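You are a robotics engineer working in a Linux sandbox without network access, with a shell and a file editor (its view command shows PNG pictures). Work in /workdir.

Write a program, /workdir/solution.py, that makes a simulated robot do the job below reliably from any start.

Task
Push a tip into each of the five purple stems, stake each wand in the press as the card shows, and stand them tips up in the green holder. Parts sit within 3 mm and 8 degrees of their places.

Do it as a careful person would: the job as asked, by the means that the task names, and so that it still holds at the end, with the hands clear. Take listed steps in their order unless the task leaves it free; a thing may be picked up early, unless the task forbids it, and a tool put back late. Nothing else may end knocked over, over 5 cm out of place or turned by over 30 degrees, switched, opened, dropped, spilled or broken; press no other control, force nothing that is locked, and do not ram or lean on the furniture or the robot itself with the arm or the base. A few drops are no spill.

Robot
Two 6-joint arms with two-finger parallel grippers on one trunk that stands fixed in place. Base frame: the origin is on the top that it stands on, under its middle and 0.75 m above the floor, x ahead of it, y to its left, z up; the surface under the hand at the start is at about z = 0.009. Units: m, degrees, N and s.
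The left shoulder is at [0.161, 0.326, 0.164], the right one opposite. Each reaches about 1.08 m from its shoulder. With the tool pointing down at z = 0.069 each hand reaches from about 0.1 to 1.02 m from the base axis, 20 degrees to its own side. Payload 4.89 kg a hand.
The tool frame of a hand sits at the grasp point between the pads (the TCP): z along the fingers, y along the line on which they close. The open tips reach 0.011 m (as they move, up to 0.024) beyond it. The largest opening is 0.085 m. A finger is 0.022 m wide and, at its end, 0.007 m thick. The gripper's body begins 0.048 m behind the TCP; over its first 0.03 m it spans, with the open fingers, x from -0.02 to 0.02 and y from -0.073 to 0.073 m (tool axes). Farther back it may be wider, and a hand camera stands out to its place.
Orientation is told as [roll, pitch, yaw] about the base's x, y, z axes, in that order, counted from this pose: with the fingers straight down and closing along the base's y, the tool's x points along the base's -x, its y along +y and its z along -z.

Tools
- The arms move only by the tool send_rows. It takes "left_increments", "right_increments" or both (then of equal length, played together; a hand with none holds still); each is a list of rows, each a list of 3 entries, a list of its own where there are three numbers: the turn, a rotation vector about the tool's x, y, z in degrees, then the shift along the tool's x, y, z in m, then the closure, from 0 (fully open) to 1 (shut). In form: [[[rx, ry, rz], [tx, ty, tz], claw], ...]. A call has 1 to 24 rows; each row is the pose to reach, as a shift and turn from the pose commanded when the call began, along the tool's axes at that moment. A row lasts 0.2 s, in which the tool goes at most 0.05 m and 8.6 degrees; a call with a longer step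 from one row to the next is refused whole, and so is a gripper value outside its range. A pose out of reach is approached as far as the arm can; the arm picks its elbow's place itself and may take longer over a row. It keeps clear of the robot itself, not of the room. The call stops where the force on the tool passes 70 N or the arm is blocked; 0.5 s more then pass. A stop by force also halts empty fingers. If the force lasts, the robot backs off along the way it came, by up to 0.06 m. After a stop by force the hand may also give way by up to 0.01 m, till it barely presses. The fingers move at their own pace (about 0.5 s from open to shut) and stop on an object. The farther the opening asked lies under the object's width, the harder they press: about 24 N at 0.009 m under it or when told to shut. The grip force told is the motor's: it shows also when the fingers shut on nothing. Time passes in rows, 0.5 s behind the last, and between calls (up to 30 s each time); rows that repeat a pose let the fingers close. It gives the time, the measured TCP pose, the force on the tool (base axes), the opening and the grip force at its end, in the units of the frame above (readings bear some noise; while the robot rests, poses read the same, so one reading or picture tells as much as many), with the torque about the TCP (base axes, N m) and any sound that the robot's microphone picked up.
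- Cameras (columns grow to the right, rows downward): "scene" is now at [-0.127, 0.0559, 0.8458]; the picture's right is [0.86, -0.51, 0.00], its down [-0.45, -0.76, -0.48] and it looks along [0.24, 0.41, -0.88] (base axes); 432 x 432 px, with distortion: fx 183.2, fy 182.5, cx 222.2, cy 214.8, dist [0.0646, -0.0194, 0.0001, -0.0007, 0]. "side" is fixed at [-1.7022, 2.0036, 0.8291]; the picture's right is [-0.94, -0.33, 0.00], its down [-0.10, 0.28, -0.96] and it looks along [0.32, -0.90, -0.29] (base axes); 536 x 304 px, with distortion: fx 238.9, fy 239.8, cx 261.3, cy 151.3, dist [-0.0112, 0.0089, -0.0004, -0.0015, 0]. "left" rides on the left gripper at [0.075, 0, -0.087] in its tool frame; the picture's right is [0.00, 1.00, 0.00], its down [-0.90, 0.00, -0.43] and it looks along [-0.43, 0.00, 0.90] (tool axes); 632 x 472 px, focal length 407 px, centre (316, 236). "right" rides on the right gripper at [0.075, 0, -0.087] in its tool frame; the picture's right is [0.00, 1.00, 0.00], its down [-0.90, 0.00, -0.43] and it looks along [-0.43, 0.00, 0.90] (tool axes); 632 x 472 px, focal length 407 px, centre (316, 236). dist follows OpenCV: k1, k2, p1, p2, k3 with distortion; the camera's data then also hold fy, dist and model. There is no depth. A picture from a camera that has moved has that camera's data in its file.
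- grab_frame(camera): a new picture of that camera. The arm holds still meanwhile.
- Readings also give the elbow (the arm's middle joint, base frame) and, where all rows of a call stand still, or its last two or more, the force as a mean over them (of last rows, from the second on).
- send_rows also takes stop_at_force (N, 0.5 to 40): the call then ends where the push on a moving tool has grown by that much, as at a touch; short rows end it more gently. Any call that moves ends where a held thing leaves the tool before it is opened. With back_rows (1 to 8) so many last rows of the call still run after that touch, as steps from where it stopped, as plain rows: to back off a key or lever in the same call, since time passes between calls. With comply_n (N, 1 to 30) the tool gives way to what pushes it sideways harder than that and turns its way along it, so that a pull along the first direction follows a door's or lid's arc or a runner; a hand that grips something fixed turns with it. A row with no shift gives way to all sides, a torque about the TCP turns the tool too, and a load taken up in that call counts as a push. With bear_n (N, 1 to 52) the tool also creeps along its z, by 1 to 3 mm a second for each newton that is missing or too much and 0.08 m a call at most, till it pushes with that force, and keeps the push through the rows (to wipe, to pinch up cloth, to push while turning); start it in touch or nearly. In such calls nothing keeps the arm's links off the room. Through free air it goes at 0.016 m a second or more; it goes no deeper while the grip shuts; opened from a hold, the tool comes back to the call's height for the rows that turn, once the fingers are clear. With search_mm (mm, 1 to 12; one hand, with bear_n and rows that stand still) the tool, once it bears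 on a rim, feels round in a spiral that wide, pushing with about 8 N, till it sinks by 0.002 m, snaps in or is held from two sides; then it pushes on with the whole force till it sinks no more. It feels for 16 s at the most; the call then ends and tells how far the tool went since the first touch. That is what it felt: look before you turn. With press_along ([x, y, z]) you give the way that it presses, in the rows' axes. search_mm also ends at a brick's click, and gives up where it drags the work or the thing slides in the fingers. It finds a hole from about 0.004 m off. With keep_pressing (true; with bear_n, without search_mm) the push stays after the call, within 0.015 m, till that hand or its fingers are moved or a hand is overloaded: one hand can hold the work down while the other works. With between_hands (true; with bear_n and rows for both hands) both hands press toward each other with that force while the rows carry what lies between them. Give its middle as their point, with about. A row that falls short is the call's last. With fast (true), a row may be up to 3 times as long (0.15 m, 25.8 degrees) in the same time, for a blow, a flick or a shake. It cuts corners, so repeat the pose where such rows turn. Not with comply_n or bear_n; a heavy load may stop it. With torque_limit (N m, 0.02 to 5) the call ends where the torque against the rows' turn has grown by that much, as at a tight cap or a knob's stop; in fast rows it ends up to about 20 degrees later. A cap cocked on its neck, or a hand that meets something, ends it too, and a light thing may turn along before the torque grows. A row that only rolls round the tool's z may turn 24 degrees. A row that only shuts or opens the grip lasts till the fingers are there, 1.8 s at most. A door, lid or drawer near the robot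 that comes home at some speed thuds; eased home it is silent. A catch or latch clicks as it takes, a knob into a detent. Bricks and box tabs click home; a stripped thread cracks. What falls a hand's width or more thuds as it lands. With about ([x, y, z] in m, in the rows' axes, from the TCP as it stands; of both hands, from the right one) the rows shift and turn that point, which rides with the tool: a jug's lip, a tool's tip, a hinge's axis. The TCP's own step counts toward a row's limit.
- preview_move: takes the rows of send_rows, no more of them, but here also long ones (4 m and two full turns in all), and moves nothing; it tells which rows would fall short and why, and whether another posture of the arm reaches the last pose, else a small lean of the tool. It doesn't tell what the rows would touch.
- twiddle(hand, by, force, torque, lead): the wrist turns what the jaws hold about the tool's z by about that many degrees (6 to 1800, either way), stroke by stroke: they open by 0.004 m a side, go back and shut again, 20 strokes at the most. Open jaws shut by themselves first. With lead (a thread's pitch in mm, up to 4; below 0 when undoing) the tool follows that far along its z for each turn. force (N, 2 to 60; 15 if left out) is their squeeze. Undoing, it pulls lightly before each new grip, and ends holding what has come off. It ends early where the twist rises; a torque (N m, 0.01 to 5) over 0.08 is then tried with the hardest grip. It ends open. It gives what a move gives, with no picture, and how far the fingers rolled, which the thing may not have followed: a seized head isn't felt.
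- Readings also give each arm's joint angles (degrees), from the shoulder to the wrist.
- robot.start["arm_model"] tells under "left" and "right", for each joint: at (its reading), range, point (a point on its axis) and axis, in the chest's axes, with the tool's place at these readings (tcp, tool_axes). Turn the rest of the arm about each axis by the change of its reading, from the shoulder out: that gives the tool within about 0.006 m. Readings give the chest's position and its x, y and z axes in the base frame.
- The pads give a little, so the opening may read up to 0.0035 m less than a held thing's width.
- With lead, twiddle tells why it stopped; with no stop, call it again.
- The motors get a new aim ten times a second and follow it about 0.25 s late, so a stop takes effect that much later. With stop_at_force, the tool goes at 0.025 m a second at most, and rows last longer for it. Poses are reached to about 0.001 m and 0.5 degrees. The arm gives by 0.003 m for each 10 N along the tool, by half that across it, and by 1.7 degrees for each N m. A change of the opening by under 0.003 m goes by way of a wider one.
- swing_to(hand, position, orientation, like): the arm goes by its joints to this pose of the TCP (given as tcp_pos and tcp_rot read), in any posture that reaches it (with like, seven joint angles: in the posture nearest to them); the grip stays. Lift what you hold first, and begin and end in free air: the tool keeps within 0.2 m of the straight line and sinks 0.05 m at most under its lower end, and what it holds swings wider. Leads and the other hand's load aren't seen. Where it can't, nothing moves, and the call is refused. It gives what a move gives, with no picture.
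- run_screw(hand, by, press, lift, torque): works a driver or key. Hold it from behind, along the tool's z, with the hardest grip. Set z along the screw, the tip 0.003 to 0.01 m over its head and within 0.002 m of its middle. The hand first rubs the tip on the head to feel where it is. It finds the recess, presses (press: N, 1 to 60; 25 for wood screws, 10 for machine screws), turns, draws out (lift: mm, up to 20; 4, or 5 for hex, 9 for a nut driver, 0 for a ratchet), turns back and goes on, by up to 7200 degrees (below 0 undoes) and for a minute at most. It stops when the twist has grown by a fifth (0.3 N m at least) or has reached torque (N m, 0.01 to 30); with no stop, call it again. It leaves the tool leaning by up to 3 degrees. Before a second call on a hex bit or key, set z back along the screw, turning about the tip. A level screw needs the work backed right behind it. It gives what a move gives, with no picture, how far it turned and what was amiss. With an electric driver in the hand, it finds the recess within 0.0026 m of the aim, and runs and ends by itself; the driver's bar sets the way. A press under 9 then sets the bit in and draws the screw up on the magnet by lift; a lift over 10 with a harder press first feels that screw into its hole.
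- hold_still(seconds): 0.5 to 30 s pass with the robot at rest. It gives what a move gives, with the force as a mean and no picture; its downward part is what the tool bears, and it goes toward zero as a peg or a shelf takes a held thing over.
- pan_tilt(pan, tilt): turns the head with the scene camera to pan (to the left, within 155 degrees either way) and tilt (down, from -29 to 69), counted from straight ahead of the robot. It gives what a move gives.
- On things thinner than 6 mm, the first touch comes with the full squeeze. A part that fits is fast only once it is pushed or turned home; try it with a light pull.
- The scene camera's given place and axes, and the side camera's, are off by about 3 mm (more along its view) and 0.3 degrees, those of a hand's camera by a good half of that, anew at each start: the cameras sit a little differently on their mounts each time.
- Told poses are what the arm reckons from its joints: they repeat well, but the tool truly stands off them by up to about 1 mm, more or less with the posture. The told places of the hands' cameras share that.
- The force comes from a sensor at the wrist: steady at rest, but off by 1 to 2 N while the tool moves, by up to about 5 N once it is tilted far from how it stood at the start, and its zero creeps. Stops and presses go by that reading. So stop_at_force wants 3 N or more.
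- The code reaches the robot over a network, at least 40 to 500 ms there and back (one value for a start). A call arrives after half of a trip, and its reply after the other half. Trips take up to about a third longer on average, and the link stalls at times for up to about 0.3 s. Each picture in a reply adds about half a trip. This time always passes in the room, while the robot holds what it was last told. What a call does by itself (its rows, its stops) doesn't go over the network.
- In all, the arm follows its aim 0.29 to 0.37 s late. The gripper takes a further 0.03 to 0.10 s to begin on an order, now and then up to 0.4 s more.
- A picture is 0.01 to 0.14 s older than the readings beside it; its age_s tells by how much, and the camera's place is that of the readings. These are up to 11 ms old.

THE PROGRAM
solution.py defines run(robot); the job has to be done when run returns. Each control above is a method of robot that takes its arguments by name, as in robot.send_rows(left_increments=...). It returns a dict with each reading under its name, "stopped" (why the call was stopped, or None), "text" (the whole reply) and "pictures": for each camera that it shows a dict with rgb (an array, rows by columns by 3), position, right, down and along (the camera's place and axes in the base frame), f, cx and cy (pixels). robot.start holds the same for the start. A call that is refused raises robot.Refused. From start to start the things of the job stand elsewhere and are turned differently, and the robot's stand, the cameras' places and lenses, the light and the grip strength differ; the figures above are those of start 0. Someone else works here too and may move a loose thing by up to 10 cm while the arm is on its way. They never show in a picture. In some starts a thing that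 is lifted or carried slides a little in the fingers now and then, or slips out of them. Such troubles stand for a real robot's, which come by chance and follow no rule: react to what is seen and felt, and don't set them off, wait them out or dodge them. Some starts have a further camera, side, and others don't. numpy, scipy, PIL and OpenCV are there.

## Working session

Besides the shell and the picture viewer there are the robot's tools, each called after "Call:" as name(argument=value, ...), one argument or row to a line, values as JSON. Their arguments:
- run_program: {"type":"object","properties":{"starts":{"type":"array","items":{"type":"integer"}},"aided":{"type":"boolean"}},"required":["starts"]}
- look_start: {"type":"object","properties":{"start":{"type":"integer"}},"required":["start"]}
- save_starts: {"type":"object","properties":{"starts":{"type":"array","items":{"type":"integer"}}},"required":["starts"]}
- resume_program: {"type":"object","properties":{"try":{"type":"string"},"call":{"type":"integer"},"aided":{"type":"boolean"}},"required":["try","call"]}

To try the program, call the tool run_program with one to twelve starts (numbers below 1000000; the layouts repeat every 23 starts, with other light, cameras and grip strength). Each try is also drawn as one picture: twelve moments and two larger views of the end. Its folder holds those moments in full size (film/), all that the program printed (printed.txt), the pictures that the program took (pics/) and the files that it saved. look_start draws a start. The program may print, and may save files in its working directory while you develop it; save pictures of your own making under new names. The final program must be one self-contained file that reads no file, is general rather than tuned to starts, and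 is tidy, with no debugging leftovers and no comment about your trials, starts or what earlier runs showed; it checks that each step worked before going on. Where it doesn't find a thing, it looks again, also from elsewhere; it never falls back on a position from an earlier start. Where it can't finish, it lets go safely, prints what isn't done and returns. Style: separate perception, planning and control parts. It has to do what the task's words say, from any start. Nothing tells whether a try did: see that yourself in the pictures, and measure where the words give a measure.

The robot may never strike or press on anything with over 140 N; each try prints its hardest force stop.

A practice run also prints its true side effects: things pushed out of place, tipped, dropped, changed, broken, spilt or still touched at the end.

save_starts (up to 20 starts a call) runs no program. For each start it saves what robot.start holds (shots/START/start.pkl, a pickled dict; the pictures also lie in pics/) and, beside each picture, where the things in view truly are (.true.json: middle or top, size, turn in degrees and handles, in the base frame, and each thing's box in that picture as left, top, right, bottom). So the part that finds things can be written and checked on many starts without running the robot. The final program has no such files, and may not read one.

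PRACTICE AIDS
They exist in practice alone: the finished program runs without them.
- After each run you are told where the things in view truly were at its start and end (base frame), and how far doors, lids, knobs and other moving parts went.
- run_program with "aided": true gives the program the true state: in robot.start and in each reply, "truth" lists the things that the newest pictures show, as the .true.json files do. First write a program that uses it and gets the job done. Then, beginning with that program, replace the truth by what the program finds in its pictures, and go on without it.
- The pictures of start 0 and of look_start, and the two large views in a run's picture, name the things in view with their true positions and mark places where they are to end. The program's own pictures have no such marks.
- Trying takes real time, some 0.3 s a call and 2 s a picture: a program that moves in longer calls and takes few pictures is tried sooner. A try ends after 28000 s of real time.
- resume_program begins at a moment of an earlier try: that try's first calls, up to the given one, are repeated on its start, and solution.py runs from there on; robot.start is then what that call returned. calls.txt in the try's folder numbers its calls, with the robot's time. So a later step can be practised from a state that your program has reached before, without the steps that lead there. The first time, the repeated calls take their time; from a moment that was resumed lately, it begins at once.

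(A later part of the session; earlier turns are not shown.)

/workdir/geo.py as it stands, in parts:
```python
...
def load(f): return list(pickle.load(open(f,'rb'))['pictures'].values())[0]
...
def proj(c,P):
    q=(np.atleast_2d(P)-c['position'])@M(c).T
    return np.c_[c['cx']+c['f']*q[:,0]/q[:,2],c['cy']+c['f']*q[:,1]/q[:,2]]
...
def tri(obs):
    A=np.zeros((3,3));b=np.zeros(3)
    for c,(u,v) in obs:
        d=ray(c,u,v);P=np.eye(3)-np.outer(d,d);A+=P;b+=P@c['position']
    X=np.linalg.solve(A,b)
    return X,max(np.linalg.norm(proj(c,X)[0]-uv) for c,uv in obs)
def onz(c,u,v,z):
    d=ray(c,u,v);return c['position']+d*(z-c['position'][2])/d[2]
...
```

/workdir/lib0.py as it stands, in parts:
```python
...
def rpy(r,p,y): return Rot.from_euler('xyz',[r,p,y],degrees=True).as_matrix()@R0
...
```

View /workdir/v/a.png

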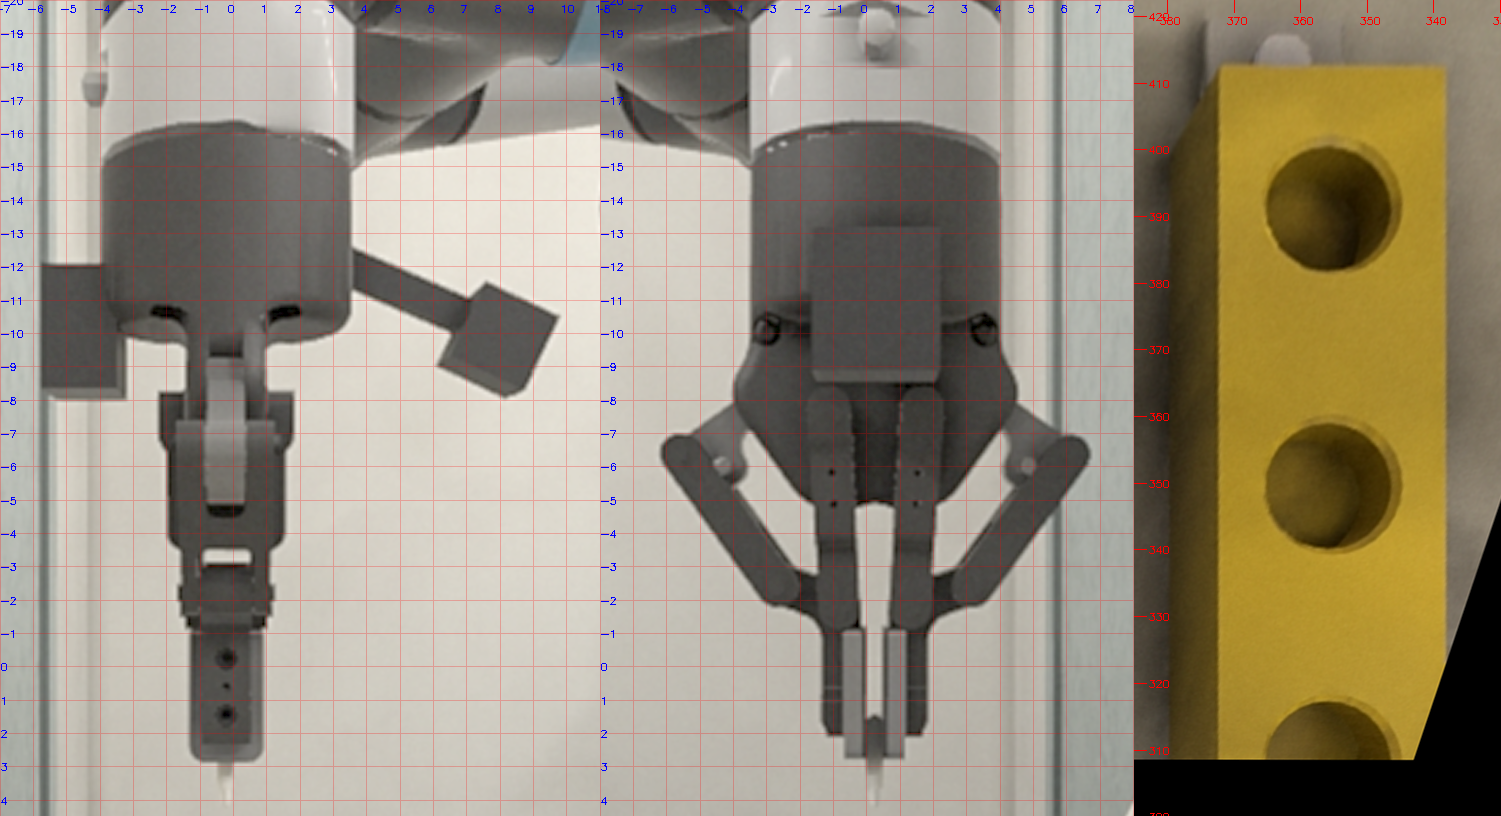

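```bash
cd /workdir; python - <<'EOF'
from geo import *
from scipy.optimize import least_squares
import json
R='runs/004_start2/'
def st(s,cam):
    d=pickle.load(open(f'shots/{s}/start.pkl','rb'));t=json.load(open(f'shots/{s}/pics/000_left.true.json'))
    y0=[x for x in t['things'] if 'lever' in x['name']][0]['centre'][1]+0.2
    c=dict(d['pictures'][cam]);c['position']=c['position']-[0,y0,0];return c
def sh(f):
    c=dict(load(f));c['position']=c['position']-[0,0.07,0];return c
V=[st(s,'left') for s in (0,9,10,11,17,18,19,22)]+[sh(R+n+'.pkl') for n in ('p0','p3','p5','s0','g0')]+[sh('runs/005_start2/'+n+'.pkl') for n in('t5','r0','r1')]+[st(s,'right') for s in (2,5,11,15)]
pickle.dump(V,open('views.pkl','wb'))
g=np.mgrid[0.26:0.53:0.003,-0.25:0.25:0.003,0:0.11:0.003].reshape(3,-1).T
for kind in('blue','black'):
    hit=np.zeros(len(g));seen=np.zeros(len(g))
    for c in V:
        im=c['rgb'].astype(float)
        dark=im.max(2)<75
        m=((im[...,2]-im[...,0])>55) if kind=='blue' else dark
        uv=np.round(proj(c,g)).astype(int);ok=(uv[:,0]>=0)&(uv[:,0]<632)&(uv[:,1]>=0)&(uv[:,1]<472)
        u=uv[:,0].clip(0,631);v=uv[:,1].clip(0,471)
        ok&=~((v>285)&((u<185)|(u>445)))
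        hit+=ok&m[v,u];seen+=ok
    k=(seen>=5)&(hit>=0.8*seen)
    P=g[k];print(kind,len(P))
    out=[]
    while len(P):
        p=P[np.argmin(P[:,0])];n=np.linalg.norm(P-p,axis=1)<0.035
        if n.sum()>6: out.append(np.round(P[n].mean(0)*1000).astype(int).tolist())
        P=P[~n]
    print([o for o in out if o[1]>0]);print([o for o in out if o[1]<0])
c=load(R+'card.pkl');s=load(R+'s0.pkl');r0=load('runs/005_start2/r0.pkl');r1=load('runs/005_start2/r1.pkl')
f2=lambda c,X,Y:(c,np.array([631.5-X/2,471.5-Y/2]))
f1=lambda c,X,Y:(c,np.array([631-X%632,471-Y%472]))
for k,v in {'bl':[f2(c,142,868),f2(s,440,228),f1(r0,1632,900)],'tl':[f2(c,62,92),f1(r0,1716,751),f1(r1,492,1170)],'yel':[f2(c,260,622),f1(r0,1669,858),f1(r1,438,1325)],'tr':[f2(c,1192,98),f1(r0,1890,795)]}.items():
    X,e=tri(v);print(k,np.round(X*1000,1),round(e,1))
G=load(R+'g0.pkl')
for z in (0.02,):print([np.round(onz(G,u-692,v-600,z)*1000,1) for u,v in [(908,675),(916,893)]], G['rgb'].shape)
im=G['rgb'].astype(int);m=(im[...,1]-im[...,0]>25)&(im[...,1]-im[...,2]>15);vv,uu=np.nonzero(m);P=np.array([onz(G,u,v,0.02) for u,v in zip(uu,vv)]);print(P.min(0),P.max(0))
EOF
```

```text
blue 2183
[[307, 171, 85], [343, 171, 87], [376, 162, 78], [396, 136, 81], [398, 150, 60], [412, 120, 66], [421, 128, 38], [426, 95, 61], [432, 96, 43], [441, 65, 40], [449, 47, 22]]
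[[306, -172, 84], [320, -188, 61], [354, -183, 63], [381, -178, 48], [401, -141, 66], [421, -115, 54], [428, -90, 58], [438, -97, 36], [442, -71, 36], [448, -168, 17], [450, -52, 28], [456, -180, 9], [462, -134, 6], [472, -83, 10], [475, -113, 3]]
black 10982
[[280, 88, 36], [279, 133, 82], [274, 161, 43], [283, 107, 61], [270, 170, 2], [287, 90, 96], [293, 111, 22], [286, 157, 71], [300, 93, 7], [297, 112, 80], [300, 93, 41], [301, 59, 12], [301, 131, 7], [306, 139, 77], [328, 142, 88], [357, 137, 85], [382, 127, 74], [390, 107, 87], [401, 103, 59], [405, 78, 73], [415, 71, 46], [421, 70, 26], [425, 46, 32], [431, 47, 13], [452, 8, 91], [464, 2, 65], [481, 2, 37], [490, 11, 54], [496, 12, 16]]
[[262, -9, 20], [273, -138, 13], [277, -86, 44], [281, -124, 51], [282, -102, 71], [293, -112, 10], [282, -71, 83], [286, -58, 103], [289, -177, 40], [290, -152, 69], [300, -103, 31], [298, -243, 42], [299, -138, 84], [301, -65, 12], [303, -130, 11], [300, -53, 38], [328, -238, 55], [360, -238, 58], [370, -248, 41], [381, -131, 73], [392, -114, 75], [403, -106, 54], [408, -84, 56], [417, -78, 38], [424, -50, 34], [472, -17, 32], [482, -161, 83], [493, -10, 13], [496, -187, 14], [505, -170, 57], [504, -4, 30], [513, -1, 6], [523, -187, 16], [521, -177, 35]]
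bl [486.8 476.6  -2.7] 4.6
tl [622.  477.  236.4] 2.9
yel [538.6 431.2  72.3] 8.5
tr [623.6 110.9 237.3] 2.2
[array([ 216.7, -237.6,   20. ]), array([ 352.7, -241.6,   20. ])] (472, 632, 3)
[ 0.20341495 -0.23365178  0.02      ] [ 0.4138198  -0.19799102  0.02      ]
```

```bash
cd /workdir; mkdir -p src; cat > src/10_head.py <<'EOF'
"""Tip, stake and rack five lip-gloss wands.

Parts: dimensions, geometry, perception, planning, control, the job.
Lengths are in metres; angles are in degrees unless they are joint angles.
"""
import itertools
from dataclasses import dataclass

import cv2
import numpy as np
from scipy import ndimage
from scipy.optimize import least_squares
from scipy.spatial.transform import Rotation

# ======================================================================
# Dimensions
# ======================================================================

X, Y, Z = np.eye(3)
WANDS = 5

# A stem is a cap with a hollow shaft; a tip is a head on a shank.
CAP_R, CAP_LEN = 0.009, 0.022
SHAFT_R, STEM_LEN = 0.003, 0.054
HEAD_R, HEAD_LEN = 0.0027, 0.022
SHANK_R, SHANK_LEN = 0.0012, 0.006
TIP_LEN = HEAD_LEN + SHANK_LEN
WAND_LEN = STEM_LEN + HEAD_LEN

# The station in its own frame: origin on the bench under the anvil, x toward the stop.
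RACK_Y = {"yellow": 0.285, "black": 0.355, "green": -0.285}
HOLE_X = -0.024 + 0.042 * np.arange(WANDS)
RACK_X, RACK_HALF, RACK_TOP = (-0.045, 0.165), 0.017, 0.020
HOLE_R, HOLE_FLOOR = 0.0100, 0.008
ANVIL_HALF, ANVIL_TOP = (0.009, 0.040), 0.051
GROOVE_Y, GROOVE_Z = 0.0155, 0.046
STOP_X, STOP_HALF, STOP_TOP = 0.026, 0.022, 0.065
TRIGGER_X, TRIGGER_Y, TRIGGER_TOP = (-0.049, -0.025), (-0.021, 0.027), 0.037
BENCH_EDGE = 0.43
CARD_FOOT, CARD_HALF, CARD_RISE = (0.25, 0.225), 0.18, (0.137, 0.238)

# Boxes are (x0, x1, y0, y1, z0, z1); tubes are (radius, points).
PRESS_BOXES = [
    (-0.062, 0.124, -0.160, 0.160, 0, 0.010),
    (-ANVIL_HALF[0], ANVIL_HALF[0], -ANVIL_HALF[1], ANVIL_HALF[1], 0, ANVIL_TOP),
    (STOP_X, STOP_X + 0.005, -STOP_HALF, STOP_HALF, 0, STOP_TOP),
    (STOP_X, 0.110, -0.020, 0.020, 0, 0.022),
    (*TRIGGER_X, *TRIGGER_Y, 0, TRIGGER_TOP),
    (0.168, 0.248, -0.035, 0.035, 0, 0.042),
]
MIRRORED_BOXES = [
    (-0.032, 0.032, 0.080, 0.104, 0, 0.078),
    (-0.058, 0.058, 0.080, 0.104, 0, 0.028),
    (-0.024, 0.024, 0.104, 0.155, 0.02, 0.071),
    (-0.013, 0.013, 0.155, 0.205, 0.033, 0.059),
    (-0.047, 0.021, 0.215, 0.221, 0, 0.068),
    (-0.047, -0.041, 0.135, 0.221, 0, 0.068),
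]
MIRRORED_TUBES = [
    (0.006, [(0, 0.070, GROOVE_Z), (0, 0.080, GROOVE_Z)]),
    (0.001, [(0, 0.040, GROOVE_Z), (0, 0.070, GROOVE_Z)]),
    (0.005, [(0, 0.218, GROOVE_Z), (0, 0.223, GROOVE_Z)]),
    (0.009, [(0.019, 0.115, 0.07), (0.019, 0.115, 0.102)]),
    (0.009, [(0.019, 0.146, 0.07), (0.019, 0.146, 0.102)]),
    (0.006, [(0.019, 0.146, 0.080), (0.057, 0.171, 0.085), (0.093, 0.171, 0.087), (0.126, 0.162, 0.078),
             (0.150, 0.143, 0.067), (0.176, 0.100, 0.050), (0.191, 0.065, 0.036), (0.197, 0.035, 0.026)]),
    (0.006, [(0.019, 0.115, 0.080), (0.056, 0.140, 0.084), (0.078, 0.142, 0.088), (0.107, 0.137, 0.085),
             (0.132, 0.127, 0.074), (0.151, 0.103, 0.059), (0.167, 0.071, 0.040), (0.177, 0.035, 0.026)]),
]
ROOM_BOXES = [
    (-0.45, 0.45, -2.0, 0.6, -0.1, 0),
    (0.37, 0.60, -2.0, 2.0, 0, 2.0),
    (0.20, 0.30, -0.225, -0.175, 0, 0.052),
    (-0.09, 0.23, -1.2, -0.32, 0, 0.030),
    (-0.07, 0.18, -1.2, -0.48, 0, 0.090),
    (0.20, 0.40, -1.2, -0.47, 0, 0.300),
]

# The gripper.
FULL_GAP = 0.085
PAD_HALF, PAD_THICK, PAD_LEN = 0.011, 0.007, 0.0375
TOOL_DOWN = np.diag([-1.0, 1.0, -1.0])
CAMERA_AT = np.array([0.075, 0.0, -0.087])
CAMERA_ALONG = np.array([-0.4305, 0.0, 0.9026])


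# ======================================================================
# Geometry
# ======================================================================

def norm(v):
    return np.linalg.norm(v, axis=-1)


def unit(v):
    v = np.asarray(v, float)
    return v / np.maximum(norm(v), 1e-12)[..., None]


def heading(angle):
    return np.array([np.cos(np.radians(angle)), np.sin(np.radians(angle)), 0.0])


def turn(axis, angle):
    return Rotation.from_rotvec(unit(axis) * np.radians(angle)).as_matrix()


def angle_between(a, b):
    return np.degrees(np.arccos(np.clip(unit(a) @ unit(b), -1, 1)))


def across(axis):
    """Two unit vectors square to the axis and to each other; the first is level unless the axis is upright."""
    first = unit(np.cross(axis, X) if abs(axis[2]) > 0.9 else np.cross(Z, axis))
    return first, np.cross(axis, first)


@dataclass(frozen=True, eq=False)
class Pose:
    p: np.ndarray
    R: np.ndarray

    def apply(self, points):
        return np.asarray(points, float) @ self.R.T + self.p

    def local(self, points):
        return (np.asarray(points, float) - self.p) @ self.R

    def inverse(self):
        return Pose(-self.p @ self.R, self.R.T)

    def __mul__(self, other):
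        return Pose(self.apply(other.p), self.R @ other.R)

    def shifted(self, shift):
        return Pose(self.p + shift, self.R)

    def rotvec(self):
        return Rotation.from_matrix(self.R).as_rotvec(degrees=True)

    @staticmethod
    def of(numbers):
        """From a shift and a rotation vector."""
        return Pose(np.array(numbers[:3], float), Rotation.from_rotvec(numbers[3:], degrees=True).as_matrix())


@dataclass(frozen=True, eq=False)
class Rod:
    """Where a stem, a tip or a wand is: the middle of its lower end, and the way it points."""
    foot: np.ndarray
    axis: np.ndarray

    def at(self, length):
        return self.foot + np.multiply.outer(length, self.axis)

    def moved(self, pose):
        return Rod(pose.apply(self.foot), pose.R @ self.axis)

    @property
    def lean(self):
        return angle_between(self.axis, Z)


def finger_reach(gap):
    """How far the finger ends lie beyond the TCP at this opening."""
    return np.sqrt(0.0575 ** 2 - (gap / 2 - 0.0057) ** 2) - 0.033


def segment_distance(points, starts, ends):
    """Distances from n points to m segments, n by m."""
    along = ends - starts
    offset = points[:, None] - starts
    share = np.clip((offset * along).sum(-1) / np.maximum((along * along).sum(-1), 1e-12), 0, 1)
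    return norm(offset - share[..., None] * along)


def box_distance(points, boxes):
    """Signed distances from n points to m upright boxes, n by m."""
    out = np.maximum(boxes[:, 0::2] - points[:, None], points[:, None] - boxes[:, 1::2])
    return norm(np.maximum(out, 0)) + np.minimum(out.max(-1), 0)


EOF
cat > src/30_kin.py <<'EOF'
# ======================================================================
# Planning
# ======================================================================

class ArmModel:
    """Kinematics of one arm, elbow up and wrist down. Joint angles are in radians."""

    LOW = np.radians([-165, -85, 12, -55, 18, -170])
    HIGH = np.radians([165, 95, 160, 262, 162, 170])

    def __init__(self, model, chest):
        point = np.array(model["point"]) + chest
        tcp = np.array(model["tcp"]) + chest
        hinge = np.array(model["axis"][1])

        def in_plane(v):
            return norm(v - (v @ hinge) * hinge)

        self.base = point[0]
        self.shoulder_offset = abs((point[1] - point[0]) @ hinge)
        self.wrist_offset = abs((point[5] - point[0]) @ hinge)
        self.upper = in_plane(point[3] - point[1])
        self.fore = in_plane(point[4] - point[3])
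        self.wrist = abs((tcp - point[5]) @ np.array(model["axis"][5]))
        self.tool = abs((tcp - point[5]) @ np.array(model["axis"][6]))

    def _chain(self, q):
        out = np.array([np.cos(q[0]), np.sin(q[0]), 0.0])
        left = np.array([-out[1], out[0], 0.0])
        elbow = self.base + self.upper * (np.sin(q[1]) * out + np.cos(q[1]) * Z)
        wrist = elbow + self.fore * (np.sin(q[1] + q[2]) * out + np.cos(q[1] + q[2]) * Z)
        dip = q[1] + q[2] - q[3]
        link = np.cos(dip) * out - np.sin(dip) * Z
        centre = wrist - self.wrist_offset * left + self.wrist * link
        z = -np.sin(q[4]) * (np.sin(dip) * out + np.cos(dip) * Z) - np.cos(q[4]) * left
        x = np.sin(q[5]) * np.cross(z, link) - np.cos(q[5]) * link
        return left, elbow, wrist, centre, Pose(centre + self.tool * z, np.c_[x, np.cross(z, x), z])

    def pose(self, q):
        return self._chain(q)[-1]

    def joints(self, pose):
        """The joint angles that give the pose, or None."""
        z = pose.R[:, 2]
        centre = pose.p - self.tool * z - self.base
        radius = norm(centre[:2])
        if radius < self.wrist_offset + 0.02:
            return None
        pan = np.arctan2(centre[1], centre[0]) + np.arcsin(self.wrist_offset / radius)
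        out = np.array([np.cos(pan), np.sin(pan), 0.0])
        dip = (np.arctan2(-z @ out, -z[2]) + np.pi) % (2 * np.pi) - np.pi
        link = np.cos(dip) * out - np.sin(dip) * Z
        far, high = (centre - self.wrist * link) @ out, centre[2] - self.wrist * link[2]
        cosine = (far ** 2 + high ** 2 - self.upper ** 2 - self.fore ** 2) / (2 * self.upper * self.fore)
        if abs(cosine) > 1:
            return None
        elbow = np.arccos(cosine)
        lift = np.arctan2(far, high) - np.arctan2(self.fore * np.sin(elbow), self.upper + self.fore * cosine)
        bend = np.arccos(np.clip(z[0] * out[1] - z[1] * out[0], -1, 1))
        roll = np.arctan2(-pose.R[:, 1] @ link, -pose.R[:, 0] @ link)
        q = np.array([pan, lift, elbow, lift + elbow - dip, bend, roll])
        return q if np.all((q > self.LOW) & (q < self.HIGH)) else None

    def links(self, q):
        """Capsules (start, end, radius) from the arm's foot to its flange."""
        left, elbow, wrist, centre, pose = self._chain(q)
        side = -self.shoulder_offset * left
        bend = wrist - self.wrist_offset * left
        return [(self.base * [1, 1, 0], self.base, 0.066),
                (self.base, self.base + 1.15 * side, 0.062),
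                (self.base + side, elbow + side, 0.052),
                (elbow + 1.1 * side, elbow, 0.058),
                (elbow, wrist, 0.042),
                (wrist + 0.01 * left, bend, 0.045),
                (bend + 0.2 * (bend - centre), centre, 0.045),
                (centre - 0.02 * pose.R[:, 2], centre + 0.07 * pose.R[:, 2], 0.043)]


def lattice(*ranges):
    return np.array(list(itertools.product(*ranges)), float)


def finger_points(gap):
    """Points over both fingers, in the tool's frame."""
    end, inner = finger_reach(gap), gap / 2
    depths = np.r_[np.arange(0, 0.02, 0.0025), np.linspace(0.02, PAD_LEN, 5)]
    one = np.r_[lattice(np.linspace(-PAD_HALF, PAD_HALF, 7), [inner, inner + PAD_THICK], end - depths),
                lattice(np.linspace(-0.007, 0.007, 4), [inner + 0.013], end - 0.006 - depths)]
    return np.r_[one, one * [1, -1, 1]]


def body_spheres(gap):
    """Spheres (x, y, z, radius) over the finger linkage, the body and the camera, in the tool's frame."""
    end, inner = finger_reach(gap), gap / 2
    knuckle = (0.056 + 0.11 * gap, -0.067 - 0.28 * gap)
    outer_link = np.linspace((inner + 0.025, end - 0.050), knuckle, 7)
    inner_link = np.linspace((inner + 0.008, end - 0.044), (0.013, -0.077), 7)
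    spheres = []
    for link in (outer_link, inner_link):
        for k, (y, z) in enumerate(link):
            half = 0.008 if k < 2 else 0.013
            spheres += [(x, side * y, z, 0.009) for x in (-half, 0, half) for side in (-1, 1)]
    spheres += [(0, y, -0.068, 0.022) for y in (-0.018, 0, 0.018)]
    spheres += [(0.022 * heading(a)[0], 0.022 * heading(a)[1], -0.112, 0.019) for a in range(0, 360, 45)]
    spheres += [(0, 0, z, 0.040) for z in (-0.13, -0.15)]
    spheres += [(-0.046, y, z, 0.016) for y in (-0.008, 0.008) for z in (-0.092, -0.113)]
    spheres += [(0.082, y, -0.099, 0.021) for y in (-0.012, 0.012)] + [(0.052, 0, -0.113, 0.014)]
    return np.array(spheres)


def capsule_spheres(capsules):
    return np.concatenate([np.c_[np.linspace(a, b, n), np.full(n, r)]
                           for a, b, r in capsules for n in [2 + int(norm(b - a) / r)]])


class Capsules:
    def __init__(self, capsules):
        self.starts, self.ends, self.radii = (np.array(part, float) for part in zip(*capsules))

    def distance(self, points):
        middle = points.mean(0)
        rough = segment_distance(middle[None], self.starts, self.ends)[0] - self.radii
        near = rough <= max(norm(points - middle).max() + 0.05, rough.min())
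        return (segment_distance(points, self.starts[near], self.ends[near]) - self.radii[near]).min(1)


def part_capsules(rod, length):
    """Capsules round a tip, a stem or a wand, told apart by their length."""
    if length == TIP_LEN:
        return [(rod.at(HEAD_R), rod.at(length - HEAD_R), HEAD_R)]
    return [(rod.at(0.005), rod.at(CAP_LEN - 0.005), CAP_R + 0.001), (rod.at(CAP_LEN), rod.at(length - 0.002), SHAFT_R)]


class Obstacles:
    """The station, the card, the loose parts and the rest of the robot, as a distance field."""

    def __init__(self, station, card, capsules=()):
        self.station = station
        boxes = PRESS_BOXES + ROOM_BOXES + MIRRORED_BOXES
        boxes = boxes + [(a, b, -d, -c, e, f) for a, b, c, d, e, f in MIRRORED_BOXES]
        for y in RACK_Y.values():
            boxes.append((*RACK_X, y - RACK_HALF, y + RACK_HALF, 0, RACK_TOP))
            boxes.append((RACK_X[0] - 0.024, RACK_X[1] + 0.024, y - 0.012, y + 0.012, 0, 0.002))
            boxes.append((RACK_X[0] - 0.018, RACK_X[1] + 0.018, y - 0.005, y + 0.005, 0, 0.005))
        self.boxes = np.array(boxes, float)
        tubes = [(station.apply(np.multiply(a, side)), station.apply(np.multiply(b, side)), radius)
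                 for radius, points in MIRRORED_TUBES for a, b in zip(points, points[1:])
                 for side in ([1, 1, 1], [1, -1, 1])]
        self.capsules = Capsules(tubes + list(capsules))
        self.card_face = card * Pose(np.zeros(3), turn(Y, angle_between(Z, (CARD_RISE[0], 0, CARD_RISE[1]))))
        self.card_box = np.array([[-0.002, 0.06, -CARD_HALF - 0.005, CARD_HALF + 0.005, 0, norm(CARD_RISE) + 0.004]])

    def distance(self, points):
        local = self.station.local(points)
        middle = local.mean(0)
        rough = box_distance(middle[None], self.boxes)[0]
        near = rough <= max(norm(local - middle).max() + 0.05, rough.min())
        return np.minimum.reduce([box_distance(local, self.boxes[near]).min(1), self.capsules.distance(points),
                                  box_distance(self.card_face.local(points), self.card_box)[:, 0]])


class Planner:
    """Judges poses and finds ways for one arm among given obstacles."""

    BODY_MARGIN, ARM_MARGIN, SELF_MARGIN = 0.003, 0.012, 0.012

    def __init__(self, arm, obstacles, gap, load=()):
        self.arm, self.obstacles = arm, obstacles
        self.fingers, self.body = finger_points(gap), body_spheres(gap)
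        self.load = capsule_spheres(load) if load else None

    def clearance(self, pose, loaded=False):
        """The least room round fingers, hand and arm (and the load, if asked); below zero where it can't be."""
        q = self.arm.joints(pose)
        if q is None:
            return -1.0
        fingers = pose.apply(self.fingers)
        room = self.obstacles.distance(fingers).min()
        if room < -0.002:
            return room
        body, radii = pose.apply(self.body[:, :3]), self.body[:, 3]
        links = self.arm.links(q)
        limb, wrist = capsule_spheres(links[3:]), capsule_spheres(links[6:])
        rooms = [room,
                 (self.obstacles.distance(body) - radii).min() - self.BODY_MARGIN,
                 (self.obstacles.distance(limb[:, :3]) - limb[:, 3]).min() - self.ARM_MARGIN,
                 (Capsules(links[:5]).distance(body) - radii).min() - self.SELF_MARGIN,
                 (Capsules(links[:3]).distance(wrist[:, :3]) - wrist[:, 3]).min() - self.SELF_MARGIN,
                 Capsules(links[:2]).distance(fingers[::7]).min() - self.SELF_MARGIN]
        if loaded and self.load is not None:
            rooms.append((self.obstacles.distance(pose.apply(self.load[:, :3])) - self.load[:, 3]).min())
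        return min(rooms)

    def strain(self, pose):
        """Zero in a comfortable posture, about one for each joint at its limit."""
        q = self.arm.joints(pose)
        slack = np.degrees(np.minimum(q - self.arm.LOW, self.arm.HIGH - q))
        return float((np.clip(1 - slack / [20, 15, 12, 15, 25, 12], 0, 1) ** 2).sum())

    def _swing(self, start, goal, straight):
        """Poses between two poses, turned as the joints would turn them."""
        q0, q1 = self.arm.joints(start), self.arm.joints(goal)
        if q0 is None or q1 is None:
            return None
        count = 2 + int(max(norm(goal.p - start.p) / 0.008, np.degrees(np.abs(q1 - q0)).max() / 3))
        poses = []
        for share in np.linspace(0, 1, count):
            pose = self.arm.pose(q0 + share * (q1 - q0))
            line = start.p + share * (goal.p - start.p)
            poses.append(Pose(line if straight else np.r_[pose.p[:2], max(pose.p[2], line[2])], pose.R))
        return poses

    def _smooth(self, poses):
        joints = [self.arm.joints(pose) for pose in poses]
        return all(q is not None for q in joints) and np.degrees(np.abs(np.diff(joints, axis=0))).max() < 12

    def way(self, start, goal, margin=0.008):
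        """Closely spaced poses from start to goal: up, across and down, no higher than needed. None if there is none."""
        low, top = sorted((start.p[2], goal.p[2]))
        ends = [min(self.clearance(pose, True) - 0.0005, margin) for pose in (start, goal)]
        for level in [low] + [top + rise for rise in (0, 0.02, 0.04, 0.07, 0.10, 0.14, 0.19, 0.25)]:
            up, down = (pose.shifted(Z * max(level - pose.p[2], 0)) for pose in (start, goal))
            for straight in (True, False):
                swing = self._swing(up, down, straight)
                if swing is None:
                    continue
                poses = straight_line(start, up) + swing + straight_line(down, goal)
                needs = [min(margin, ends[0] + 0.1 * max(norm(pose.p - start.p) - 0.03, 0),
                             ends[1] + 0.1 * max(norm(pose.p - goal.p) - 0.03, 0)) for pose in poses]
                order = sorted(range(len(poses)), key=lambda k: k % 8)
                if self._smooth(poses) and all(self.clearance(poses[k], True) >= needs[k] for k in order):
                    return poses
        return None


def straight_line(start, goal, step=0.006):
    count = 2 + int(norm(goal.p - start.p) / step)
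    twist = (start.inverse() * goal).rotvec()
    return [Pose(start.p + share * (goal.p - start.p), start.R @ Pose.of(np.r_[0, 0, 0, share * twist]).R)
            for share in np.linspace(0, 1, count)]


def grip_axes(axis, closing, slant):
    """Tool axes for a grip on a rod. At slant 0 the fingers come end on over its top; above 0 the camera is
    on the side of its top, below 0 on the side of its foot."""
    side = np.cross(axis, closing)
    cos, sin = heading(slant)[:2]
    return np.c_[cos * side + sin * axis, closing, sin * side - cos * axis]


def finger_end_pose(point, axes, gap):
    """The pose that puts the middle between the finger ends at the point."""
    return Pose(point - finger_reach(gap) * axes[:, 2], axes)


EOF
python - <<'EOF'
import pickle,time
exec(open('src/10_head.py').read()+open('src/30_kin.py').read())
d=pickle.load(open('shots/0/start.pkl','rb'))
from lib0 import rpy
for side,tests in (('left',[([0.2492, 0.1523, 0.1288],[0.3, -24.9, -90.3]),([0.2074, 0.0801, 0.1142], [-0.2, -20.0, 0.0])]),('right',[([0.4, 0.0905, 0.2496],[-0.1, -65.1, 89.9])])):
    A=ArmModel(d['arm_model'][side],np.array(d['chest position']));print(vars(A))
    for p,r in tests:
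        P=Pose(np.array(p),rpy(*r));q=A.joints(P);print(np.degrees(q).round(1),norm(A.pose(q).p-P.p),np.abs(A.pose(q).R-P.R).max())
A=ArmModel(d['arm_model']['left'],np.array(d['chest position']))
S=Pose(np.array([0.25,0.07,0]),np.eye(3));O=Obstacles(S,S*Pose(np.r_[CARD_FOOT,0],np.eye(3)))
PL=Planner(A,O,0.02);t=time.time()
for i in range(100):c=PL.clearance(Pose(np.array([0.394,0.425,0.054]),TOOL_DOWN))
print(c,(time.time()-t)*10,'ms')
import geo
V=pickle.load(open('views.pkl','rb'));ims=[]
for c in [V[i] for i in(0,8,10,11)]:
    im=cv2.resize(np.ascontiguousarray(c['rgb'][:,:,::-1]),None,fx=1.4,fy=1.4)
    def ln(a,b,col):
        if min((np.array([a,b])+[0.25,0,0]-c['position'])@c['along'])<0.02:return
        uv=geo.proj(c,np.array([a,b])+[0.25,0,0])*1.4;cv2.line(im,tuple(uv[0].astype(int).tolist()),tuple(uv[1].astype(int).tolist()),col,1)
    for b in O.boxes:
        cs=[(b[0],b[2],b[5]),(b[1],b[2],b[5]),(b[1],b[3],b[5]),(b[0],b[3],b[5])]
        for i in range(4):ln(cs[i],cs[(i+1)%4],(0,0,255))
    for a,b in zip(O.capsules.starts,O.capsules.ends):ln(a-S.p,b-S.p,(0,255,0))
    ims.append(im[::-1,::-1])
cv2.imwrite('v/a.png',np.vstack([np.hstack(ims[:2]),np.hstack(ims[2:])]))
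c=d['pictures']['scene'];print(geo.onz(c,245,320,0),geo.onz(c,270,303,0.1),geo.onz(c,270,303,0.2))
EOF
```

```text
{'base': array([0.0599, 0.4201, 0.164 ]), 'shoulder_offset': np.float64(0.13801348), 'wrist_offset': np.float64(0.13400518999999997), 'upper': np.float64(0.4250698359843018), 'fore': np.float64(0.39202057219484776), 'wrist': np.float64(0.09993282000000003), 'tool': np.float64(0.24203129)}
[ -9.1 -34.  150.6 121.   65.5 -80.2] 1.1443916996305594e-16 1.6653345369377348e-16
[-56.4  -9.7 141.5 143.4 106.4  54.6] 1.1443916996305594e-16 3.3306690738754696e-16
{'base': array([ 0.0599, -0.4199,  0.164 ]), 'shoulder_offset': np.float64(0.13804424999999998), 'wrist_offset': np.float64(0.13404353999999996), 'upper': np.float64(0.4250628026133393), 'fore': np.float64(0.39200119897492647), 'wrist': np.float64(0.09995787999999997), 'tool': np.float64(0.24203843000000005)}
[ 58.1  18.  122.9 202.3 118.5  14.6] 1.0385185452638061e-16 5.551115123125783e-17
0.009661008031183523 1.711723804473877 ms
[-0.05868766 -0.00794471  0.        ] [ 0.04259951 -0.00202349  0.1       ] [0.0198589  0.00574313 0.2       ]
```

View /workdir/v/a.png

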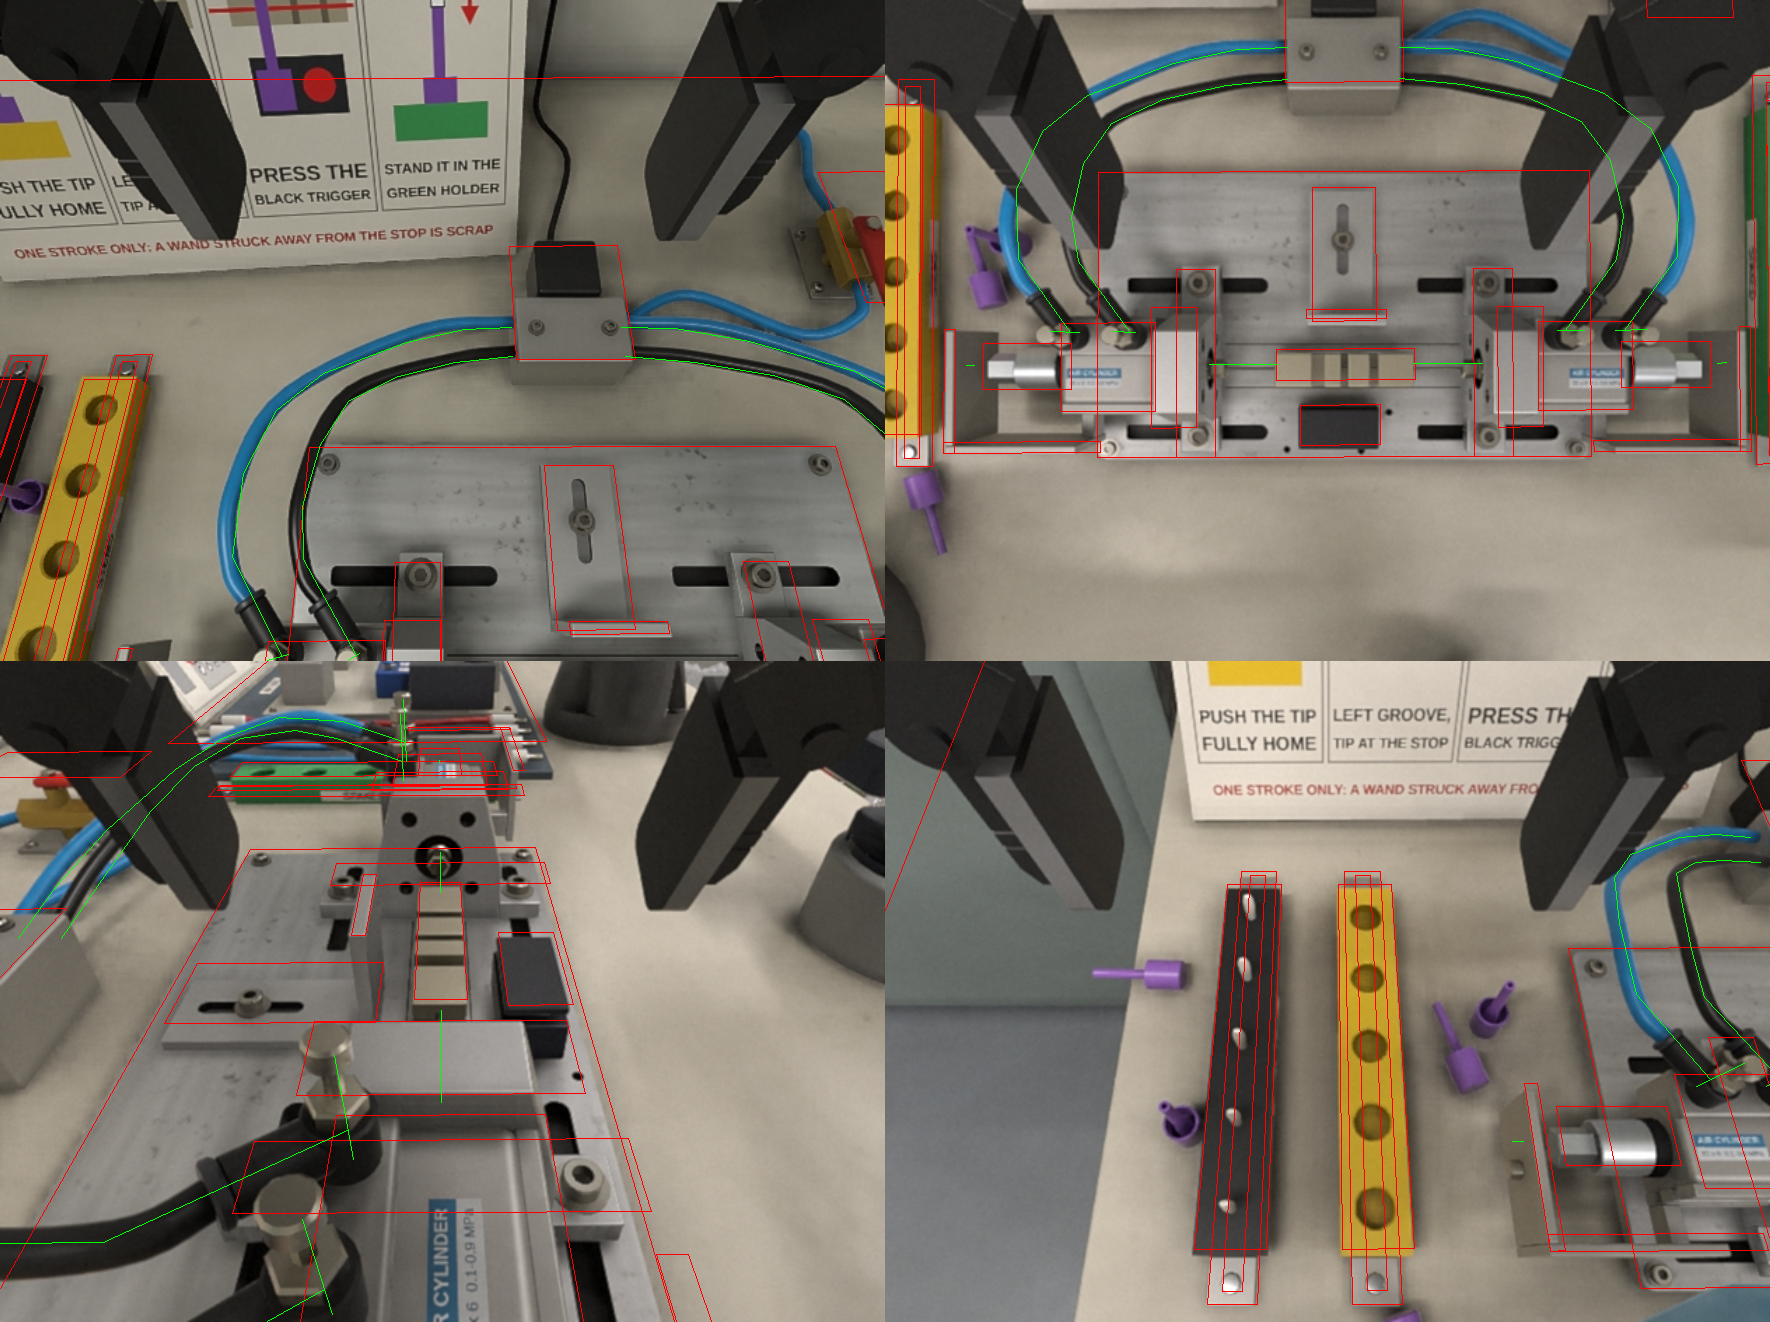

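```bash
cd /workdir; cat > exp_ctl.py <<'EOF'
import pickle
class Hand:
    def __init__(s,robot,side):
        s.robot,s.side,s.reply=robot,side,robot.start
        s.aim=s.pose; s.closure=float(np.clip(1-s.gap/FULL_GAP,0,1))
        if s.reply[side+'_grasp_force']>5: s.closure=1.0
    @property
    def pose(s):
        return Pose(np.array(s.reply[s.side+'_tcp_pos']),Rotation.from_euler('xyz',s.reply[s.side+'_tcp_rot'],degrees=True).as_matrix()@TOOL_DOWN)
    @property
    def gap(s): return s.reply[s.side+'_finger_gap']
    def say(s,tag=''):
        r=s.reply;k=s.side
        extra=[l for l in r['text'].split('\n') if not l.startswith(('left','right','chest','head','clock'))]
        print(tag,'t',r['clock'],'p',(s.pose.p*1000).round(1),'err',((s.pose.p-s.aim.p)*1000).round(1),(s.aim.inverse()*s.pose).rotvec().round(1),'F',r[k+'_force'],'gap',r[k+'_finger_gap'],r[k+'_grasp_force'],extra or '')
    def send(s,poses,**kw):
        for i in range(0,len(poses),24):
            ch=poses[i:i+24];inv=s.aim.inverse()
            rows=[[(inv*p).rotvec().tolist(),(inv*p).p.tolist(),s.closure] for p in ch]
            s.reply=s.robot.send_rows(**{s.side+'_increments':rows},**kw)
            s.aim=ch[-1]
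            if s.reply['stopped']:
                s.say('STOP');s.aim=s.pose;return False
        return True
    def follow(s,path,step=0.03,twist=7,hold=0,**kw):
        cost=np.r_[0,np.cumsum([max(norm(b.p-a.p)/step,norm((a.inverse()*b).rotvec())/twist) for a,b in zip(path,path[1:])])]
        n=int(np.ceil(cost[-1]-1e-9)) or 1
        out=[]
        for c in np.linspace(0,cost[-1],n+1)[1:]:
            f=np.interp(c,cost,np.arange(len(path)));k=min(int(f),len(path)-2);a,b=path[k],path[k+1];f-=k
            out.append(Pose(a.p+f*(b.p-a.p),a.R@Pose.of(np.r_[0,0,0,f*(a.inverse()*b).rotvec()]).R))
        return s.send(out+[path[-1]]*hold,**kw)
    def to(s,pose,**kw): return s.follow([s.aim,pose],**kw)
    def by(s,d,**kw): return s.to(s.aim.shifted(np.array(d,float)),**kw)
    def grip(s,gap):
        s.closure=1-gap/FULL_GAP;s.send([s.aim]);s.say('grip')
    def look(s,name):
        r=s.robot.grab_frame(camera=s.side);r['tool']=(s.pose.p,s.pose.R);r['gap']=s.gap
        pickle.dump(r,open(name+'.pkl','wb'))
        for t in r.get('truth',[]):
            if norm(np.array(t['centre'])-s.pose.p)<0.1 and 'tilt' in t: print('   ',name,t['name'][:6],t['centre'],t['yaw'],t['tilt'])
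        return r
def setup(robot,y0):
    A=ArmModel(pickle.loads(ARM)['left'],np.array([0,0,0.164]))
    S=Pose(np.array([0.25,y0,0]),np.eye(3));O=Obstacles(S,S*Pose(np.array([0.236,0.225,0]),np.eye(3)))
    return Hand(robot,'left'),Hand(robot,'right'),S,Planner(A,O,0.03)
EOF
python -c "
import pickle
print('ARM=',pickle.dumps(pickle.load(open('shots/0/start.pkl','rb'))['arm_model']))" >> exp_ctl.py
cat src/10_head.py src/30_kin.py exp_ctl.py > solution.py; cat >> solution.py <<'EOF'
def run(robot):
    L,Rr,S,PL=setup(robot,0.07)
    D=TOOL_DOWN;P=lambda *a:Pose(np.array(a),D)
    Rr.to(P(0.35,-0.5,0.35))
    L.closure=0.75
    L.follow(PL.way(L.aim,P(0.33,0.285,0.12),0.02));L.say('hover')
    for i in range(3): L.send([L.aim]);L.say('rest')
    for d in ([0.0003,0,0],[0.0003,0,0],[0,0.0003,0],[0,-0.0003,0],[-0.0006,0,0]): L.by(d);L.say('small')
    L.to(P(0.33,0.285,0.062),step=0.01);L.say()
    L.grip(0);L.by([0,0,0.045],step=0.01);L.say()
    L.to(P(0.394,0.355,0.088),step=0.015,hold=2);L.say();L.look('s_over')
    L.to(P(0.394,0.355,0.066),step=0.002,stop_at_force=4);L.say('down')
    L.send([L.aim]);L.say('rest')
    L.grip(0.02);L.to(P(0.394,0.355,0.108),step=0.01,hold=2);L.say();L.look('s_in')
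    L.to(P(0.394,0.425,0.1));L.to(P(0.394,0.425,0.052),step=0.01,hold=2);L.say();L.grip(0)
    L.to(P(0.394,0.425,0.108),step=0.006);L.to(P(0.394,0.355,0.108),step=0.015);L.to(P(0.394,0.355,0.102),hold=2);L.say();L.look('t_over')
    for i in range(11):
        L.by([0,0,-0.001]);L.say('push')
    L.look('t_in')
EOF
```

```text
(no output)
```

Call:
run_program(
  starts=[2],
  aided=true,
)

```text
start 2: the program ran to its end; ended at 55 s after 39 calls; force stops 1, the hardest at 70 N; side effects: batch wand/cap is still touched; picture: runs/006_start2/film.png
truly, at the start (base frame, m): purple stem middle [0.33, 0.285, 0.027], turned -170.0 degrees; purple stem middle [0.314, 0.306, 0.009], turned -72.0 degrees; purple stem middle [0.267, 0.454, 0.027], turned 0.0 degrees; purple stem middle [0.154, 0.337, 0.009], turned 107.0 degrees; purple stem middle [0.36, 0.492, 0.009], turned 178.0 degrees; batch press air lever middle [0.486, -0.13, 0.044], turned to 0.0 degrees (shut 90.0, open 0.0); staking card middle [0.575, 0.294, 0.12], turned -90.0 degrees; second light switch rocker middle [0.686, 0.337, 0.443], turned to 7.0 degrees (shut -7.0, open 7.0); light switch rocker middle [0.686, 0.364, 0.443], turned to 7.0 degrees (shut -7.0, open 7.0); batch press trigger middle [0.213, 0.073, 0.035], slid to -0.0 (shut 0.0, open 0.003)
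truly, at the end (base frame, m): purple stem middle [0.405, 0.358, 0.04], turned -176.0 degrees; purple stem middle [0.314, 0.306, 0.009], turned -72.0 degrees; purple stem middle [0.267, 0.454, 0.027], turned 0.0 degrees; purple stem middle [0.154, 0.337, 0.009], turned 107.0 degrees; purple stem middle [0.36, 0.492, 0.009], turned 178.0 degrees; doe foot tip middle [0.31, 0.425, 0.028], turned 90.0 degrees; doe foot tip middle [0.352, 0.425, 0.028], turned 90.0 degrees; doe foot tip middle [0.395, 0.354, 0.067], turned 90.0 degrees; staking card middle [0.575, 0.294, 0.12], turned -90.0 degrees; batch press trigger middle [0.213, 0.073, 0.035], slid to -0.0 (shut 0.0, open 0.003); sample set leaflet middle [0.249, 0.258, -0.207], turned -90.0 degrees
truly, parts that move: batch press air lever turns from 90 (shut) to 0 (open) degrees: 0 at the start, 0 to 0 on the way, 0 at the end; second light switch rocker turns from -7 (shut) to 7 (open) degrees: 7 at the start, 7 to 7 on the way, 7 at the end; light switch rocker turns from -7 (shut) to 7 (open) degrees: 7 at the start, 7 to 7 on the way, 7 at the end; batch press trigger slides from 0 (shut) to 3 (open) mm: -0 at the start, -0 to -0 on the way, -0 at the end
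.4, -0.1] gap 0.02 0.2 ['stops so far: 1, the hardest at 70 N']
 t 31.9 p [392.5 354.7 107.8] err [-1.5 -0.3 -0.2] [0.1 0.  0. ] F [0.1, -0.5, 0.1] gap 0.02 0.0 ['stops so far: 1, the hardest at 70 N']
    s_in purple [0.405, 0.358, 0.04] -177.0 31
 t 35.8 p [392.5 424.5  51.9] err [-1.5 -0.5 -0.1] [-0.3  0.2  0. ] F [0.2, -0.3, 0.2] gap 0.02 0.2 ['stops so far: 1, the hardest at 70 N']
grip t 37.1 p [392.5 424.5  51.9] err [-1.5 -0.5 -0.1] [-0.3  0.2  0. ] F [0.2, 0.2, 0.4] gap 0.0056 26.2 ['stops so far: 1, the hardest at 70 N']
 t 43.2 p [393.3 354.  101.9] err [-0.7 -1.  -0.1] [-0.3  0.2  0. ] F [0.0, -0.1, 0.2] gap 0.0056 25.7 ['stops so far: 1, the hardest at 70 N']
    t_over purple [0.405, 0.358, 0.04] -176.0 31
    t_over doe fo [0.395, 0.354, 0.078] 90.0 0
push t 44.5 p [393.3 354.  100.7] err [-0.7 -1.  -0.3] [-0.3  0.2  0. ] F [-0.1, -0.3, 0.6] gap 0.0056 25.5 ['stops so far: 1, the hardest at 70 N']
push t 45.5 p [393.4 354.   99.9] err [-0.6 -1.  -0.1] [-0.3  0.2  0. ] F [0.1, -0.3, 0.2] gap 0.0056 25.5 ['stops so far: 1, the hardest at 70 N']
push t 46.6 p [393.3 354.1  98.7] err [-0.7 -0.9 -0.3] [-0.3  0.2  0. ] F [0.3, -0.4, 0.5] gap 0.0056 26.3 ['stops so far: 1, the hardest at 70 N']
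push t 47.7 p [393.2 354.   97.7] err [-0.8 -1.  -0.3] [-0.3  0.2  0. ] F [0.5, -0.4, 0.5] gap 0.0056 26.0 ['stops so far: 1, the hardest at 70 N']
push t 48.7 p [393.  353.9  96.7] err [-1.  -1.1 -0.3] [-0.3  0.2  0. ] F [0.2, -0.6, -0.1] gap 0.0056 25.7 ['stops so far: 1, the hardest at 70 N']
push t 49.8 p [393.1 354.   95.7] err [-0.9 -1.  -0.3] [-0.3  0.2  0. ] F [0.4, -0.5, -0.1] gap 0.0056 26.4 ['stops so far: 1, the hardest at 70 N']
push t 50.8 p [393.2 353.9  94.6] err [-0.8 -1.1 -0.4] [-0.3  0.2  0. ] F [0.7, -0.2, 0.4] gap 0.0056 26.2 ['stops so far: 1, the hardest at 70 N']
push t 51.9 p [393.3 354.   93.5] err [-0.7 -1.  -0.5] [-0.3  0.2  0. ] F [0.6, -0.6, 0.3] gap 0.0056 25.1 ['stops so far: 1, the hardest at 70 N']
push t 52.9 p [393.1 353.9  92.8] err [-0.9 -1.1 -0.2] [-0.3  0.2  0. ] F [0.1, -0.4, 0.3] gap 0.0056 26.5 ['stops so far: 1, the hardest at 70 N']
push t 54.0 p [393.2 353.9  91.8] err [-0.8 -1.1 -0.2] [-0.3  0.2  0. ] F [0.2, 0.0, -0.1] gap 0.0056 26.2 ['stops so far: 1, the hardest at 70 N']
push t 55.0 p [393.3 354.   90.7] err [-0.7 -1.  -0.3] [-0.3  0.2  0. ] F [0.5, -0.4, 0.2] gap 0.0056 25.9 ['stops so far: 1, the hardest at 70 N']
    t_in purple [0.405, 0.358, 0.04] -176.0 31
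    t_in doe fo [0.395, 0.354, 0.067] 90.0 0
```

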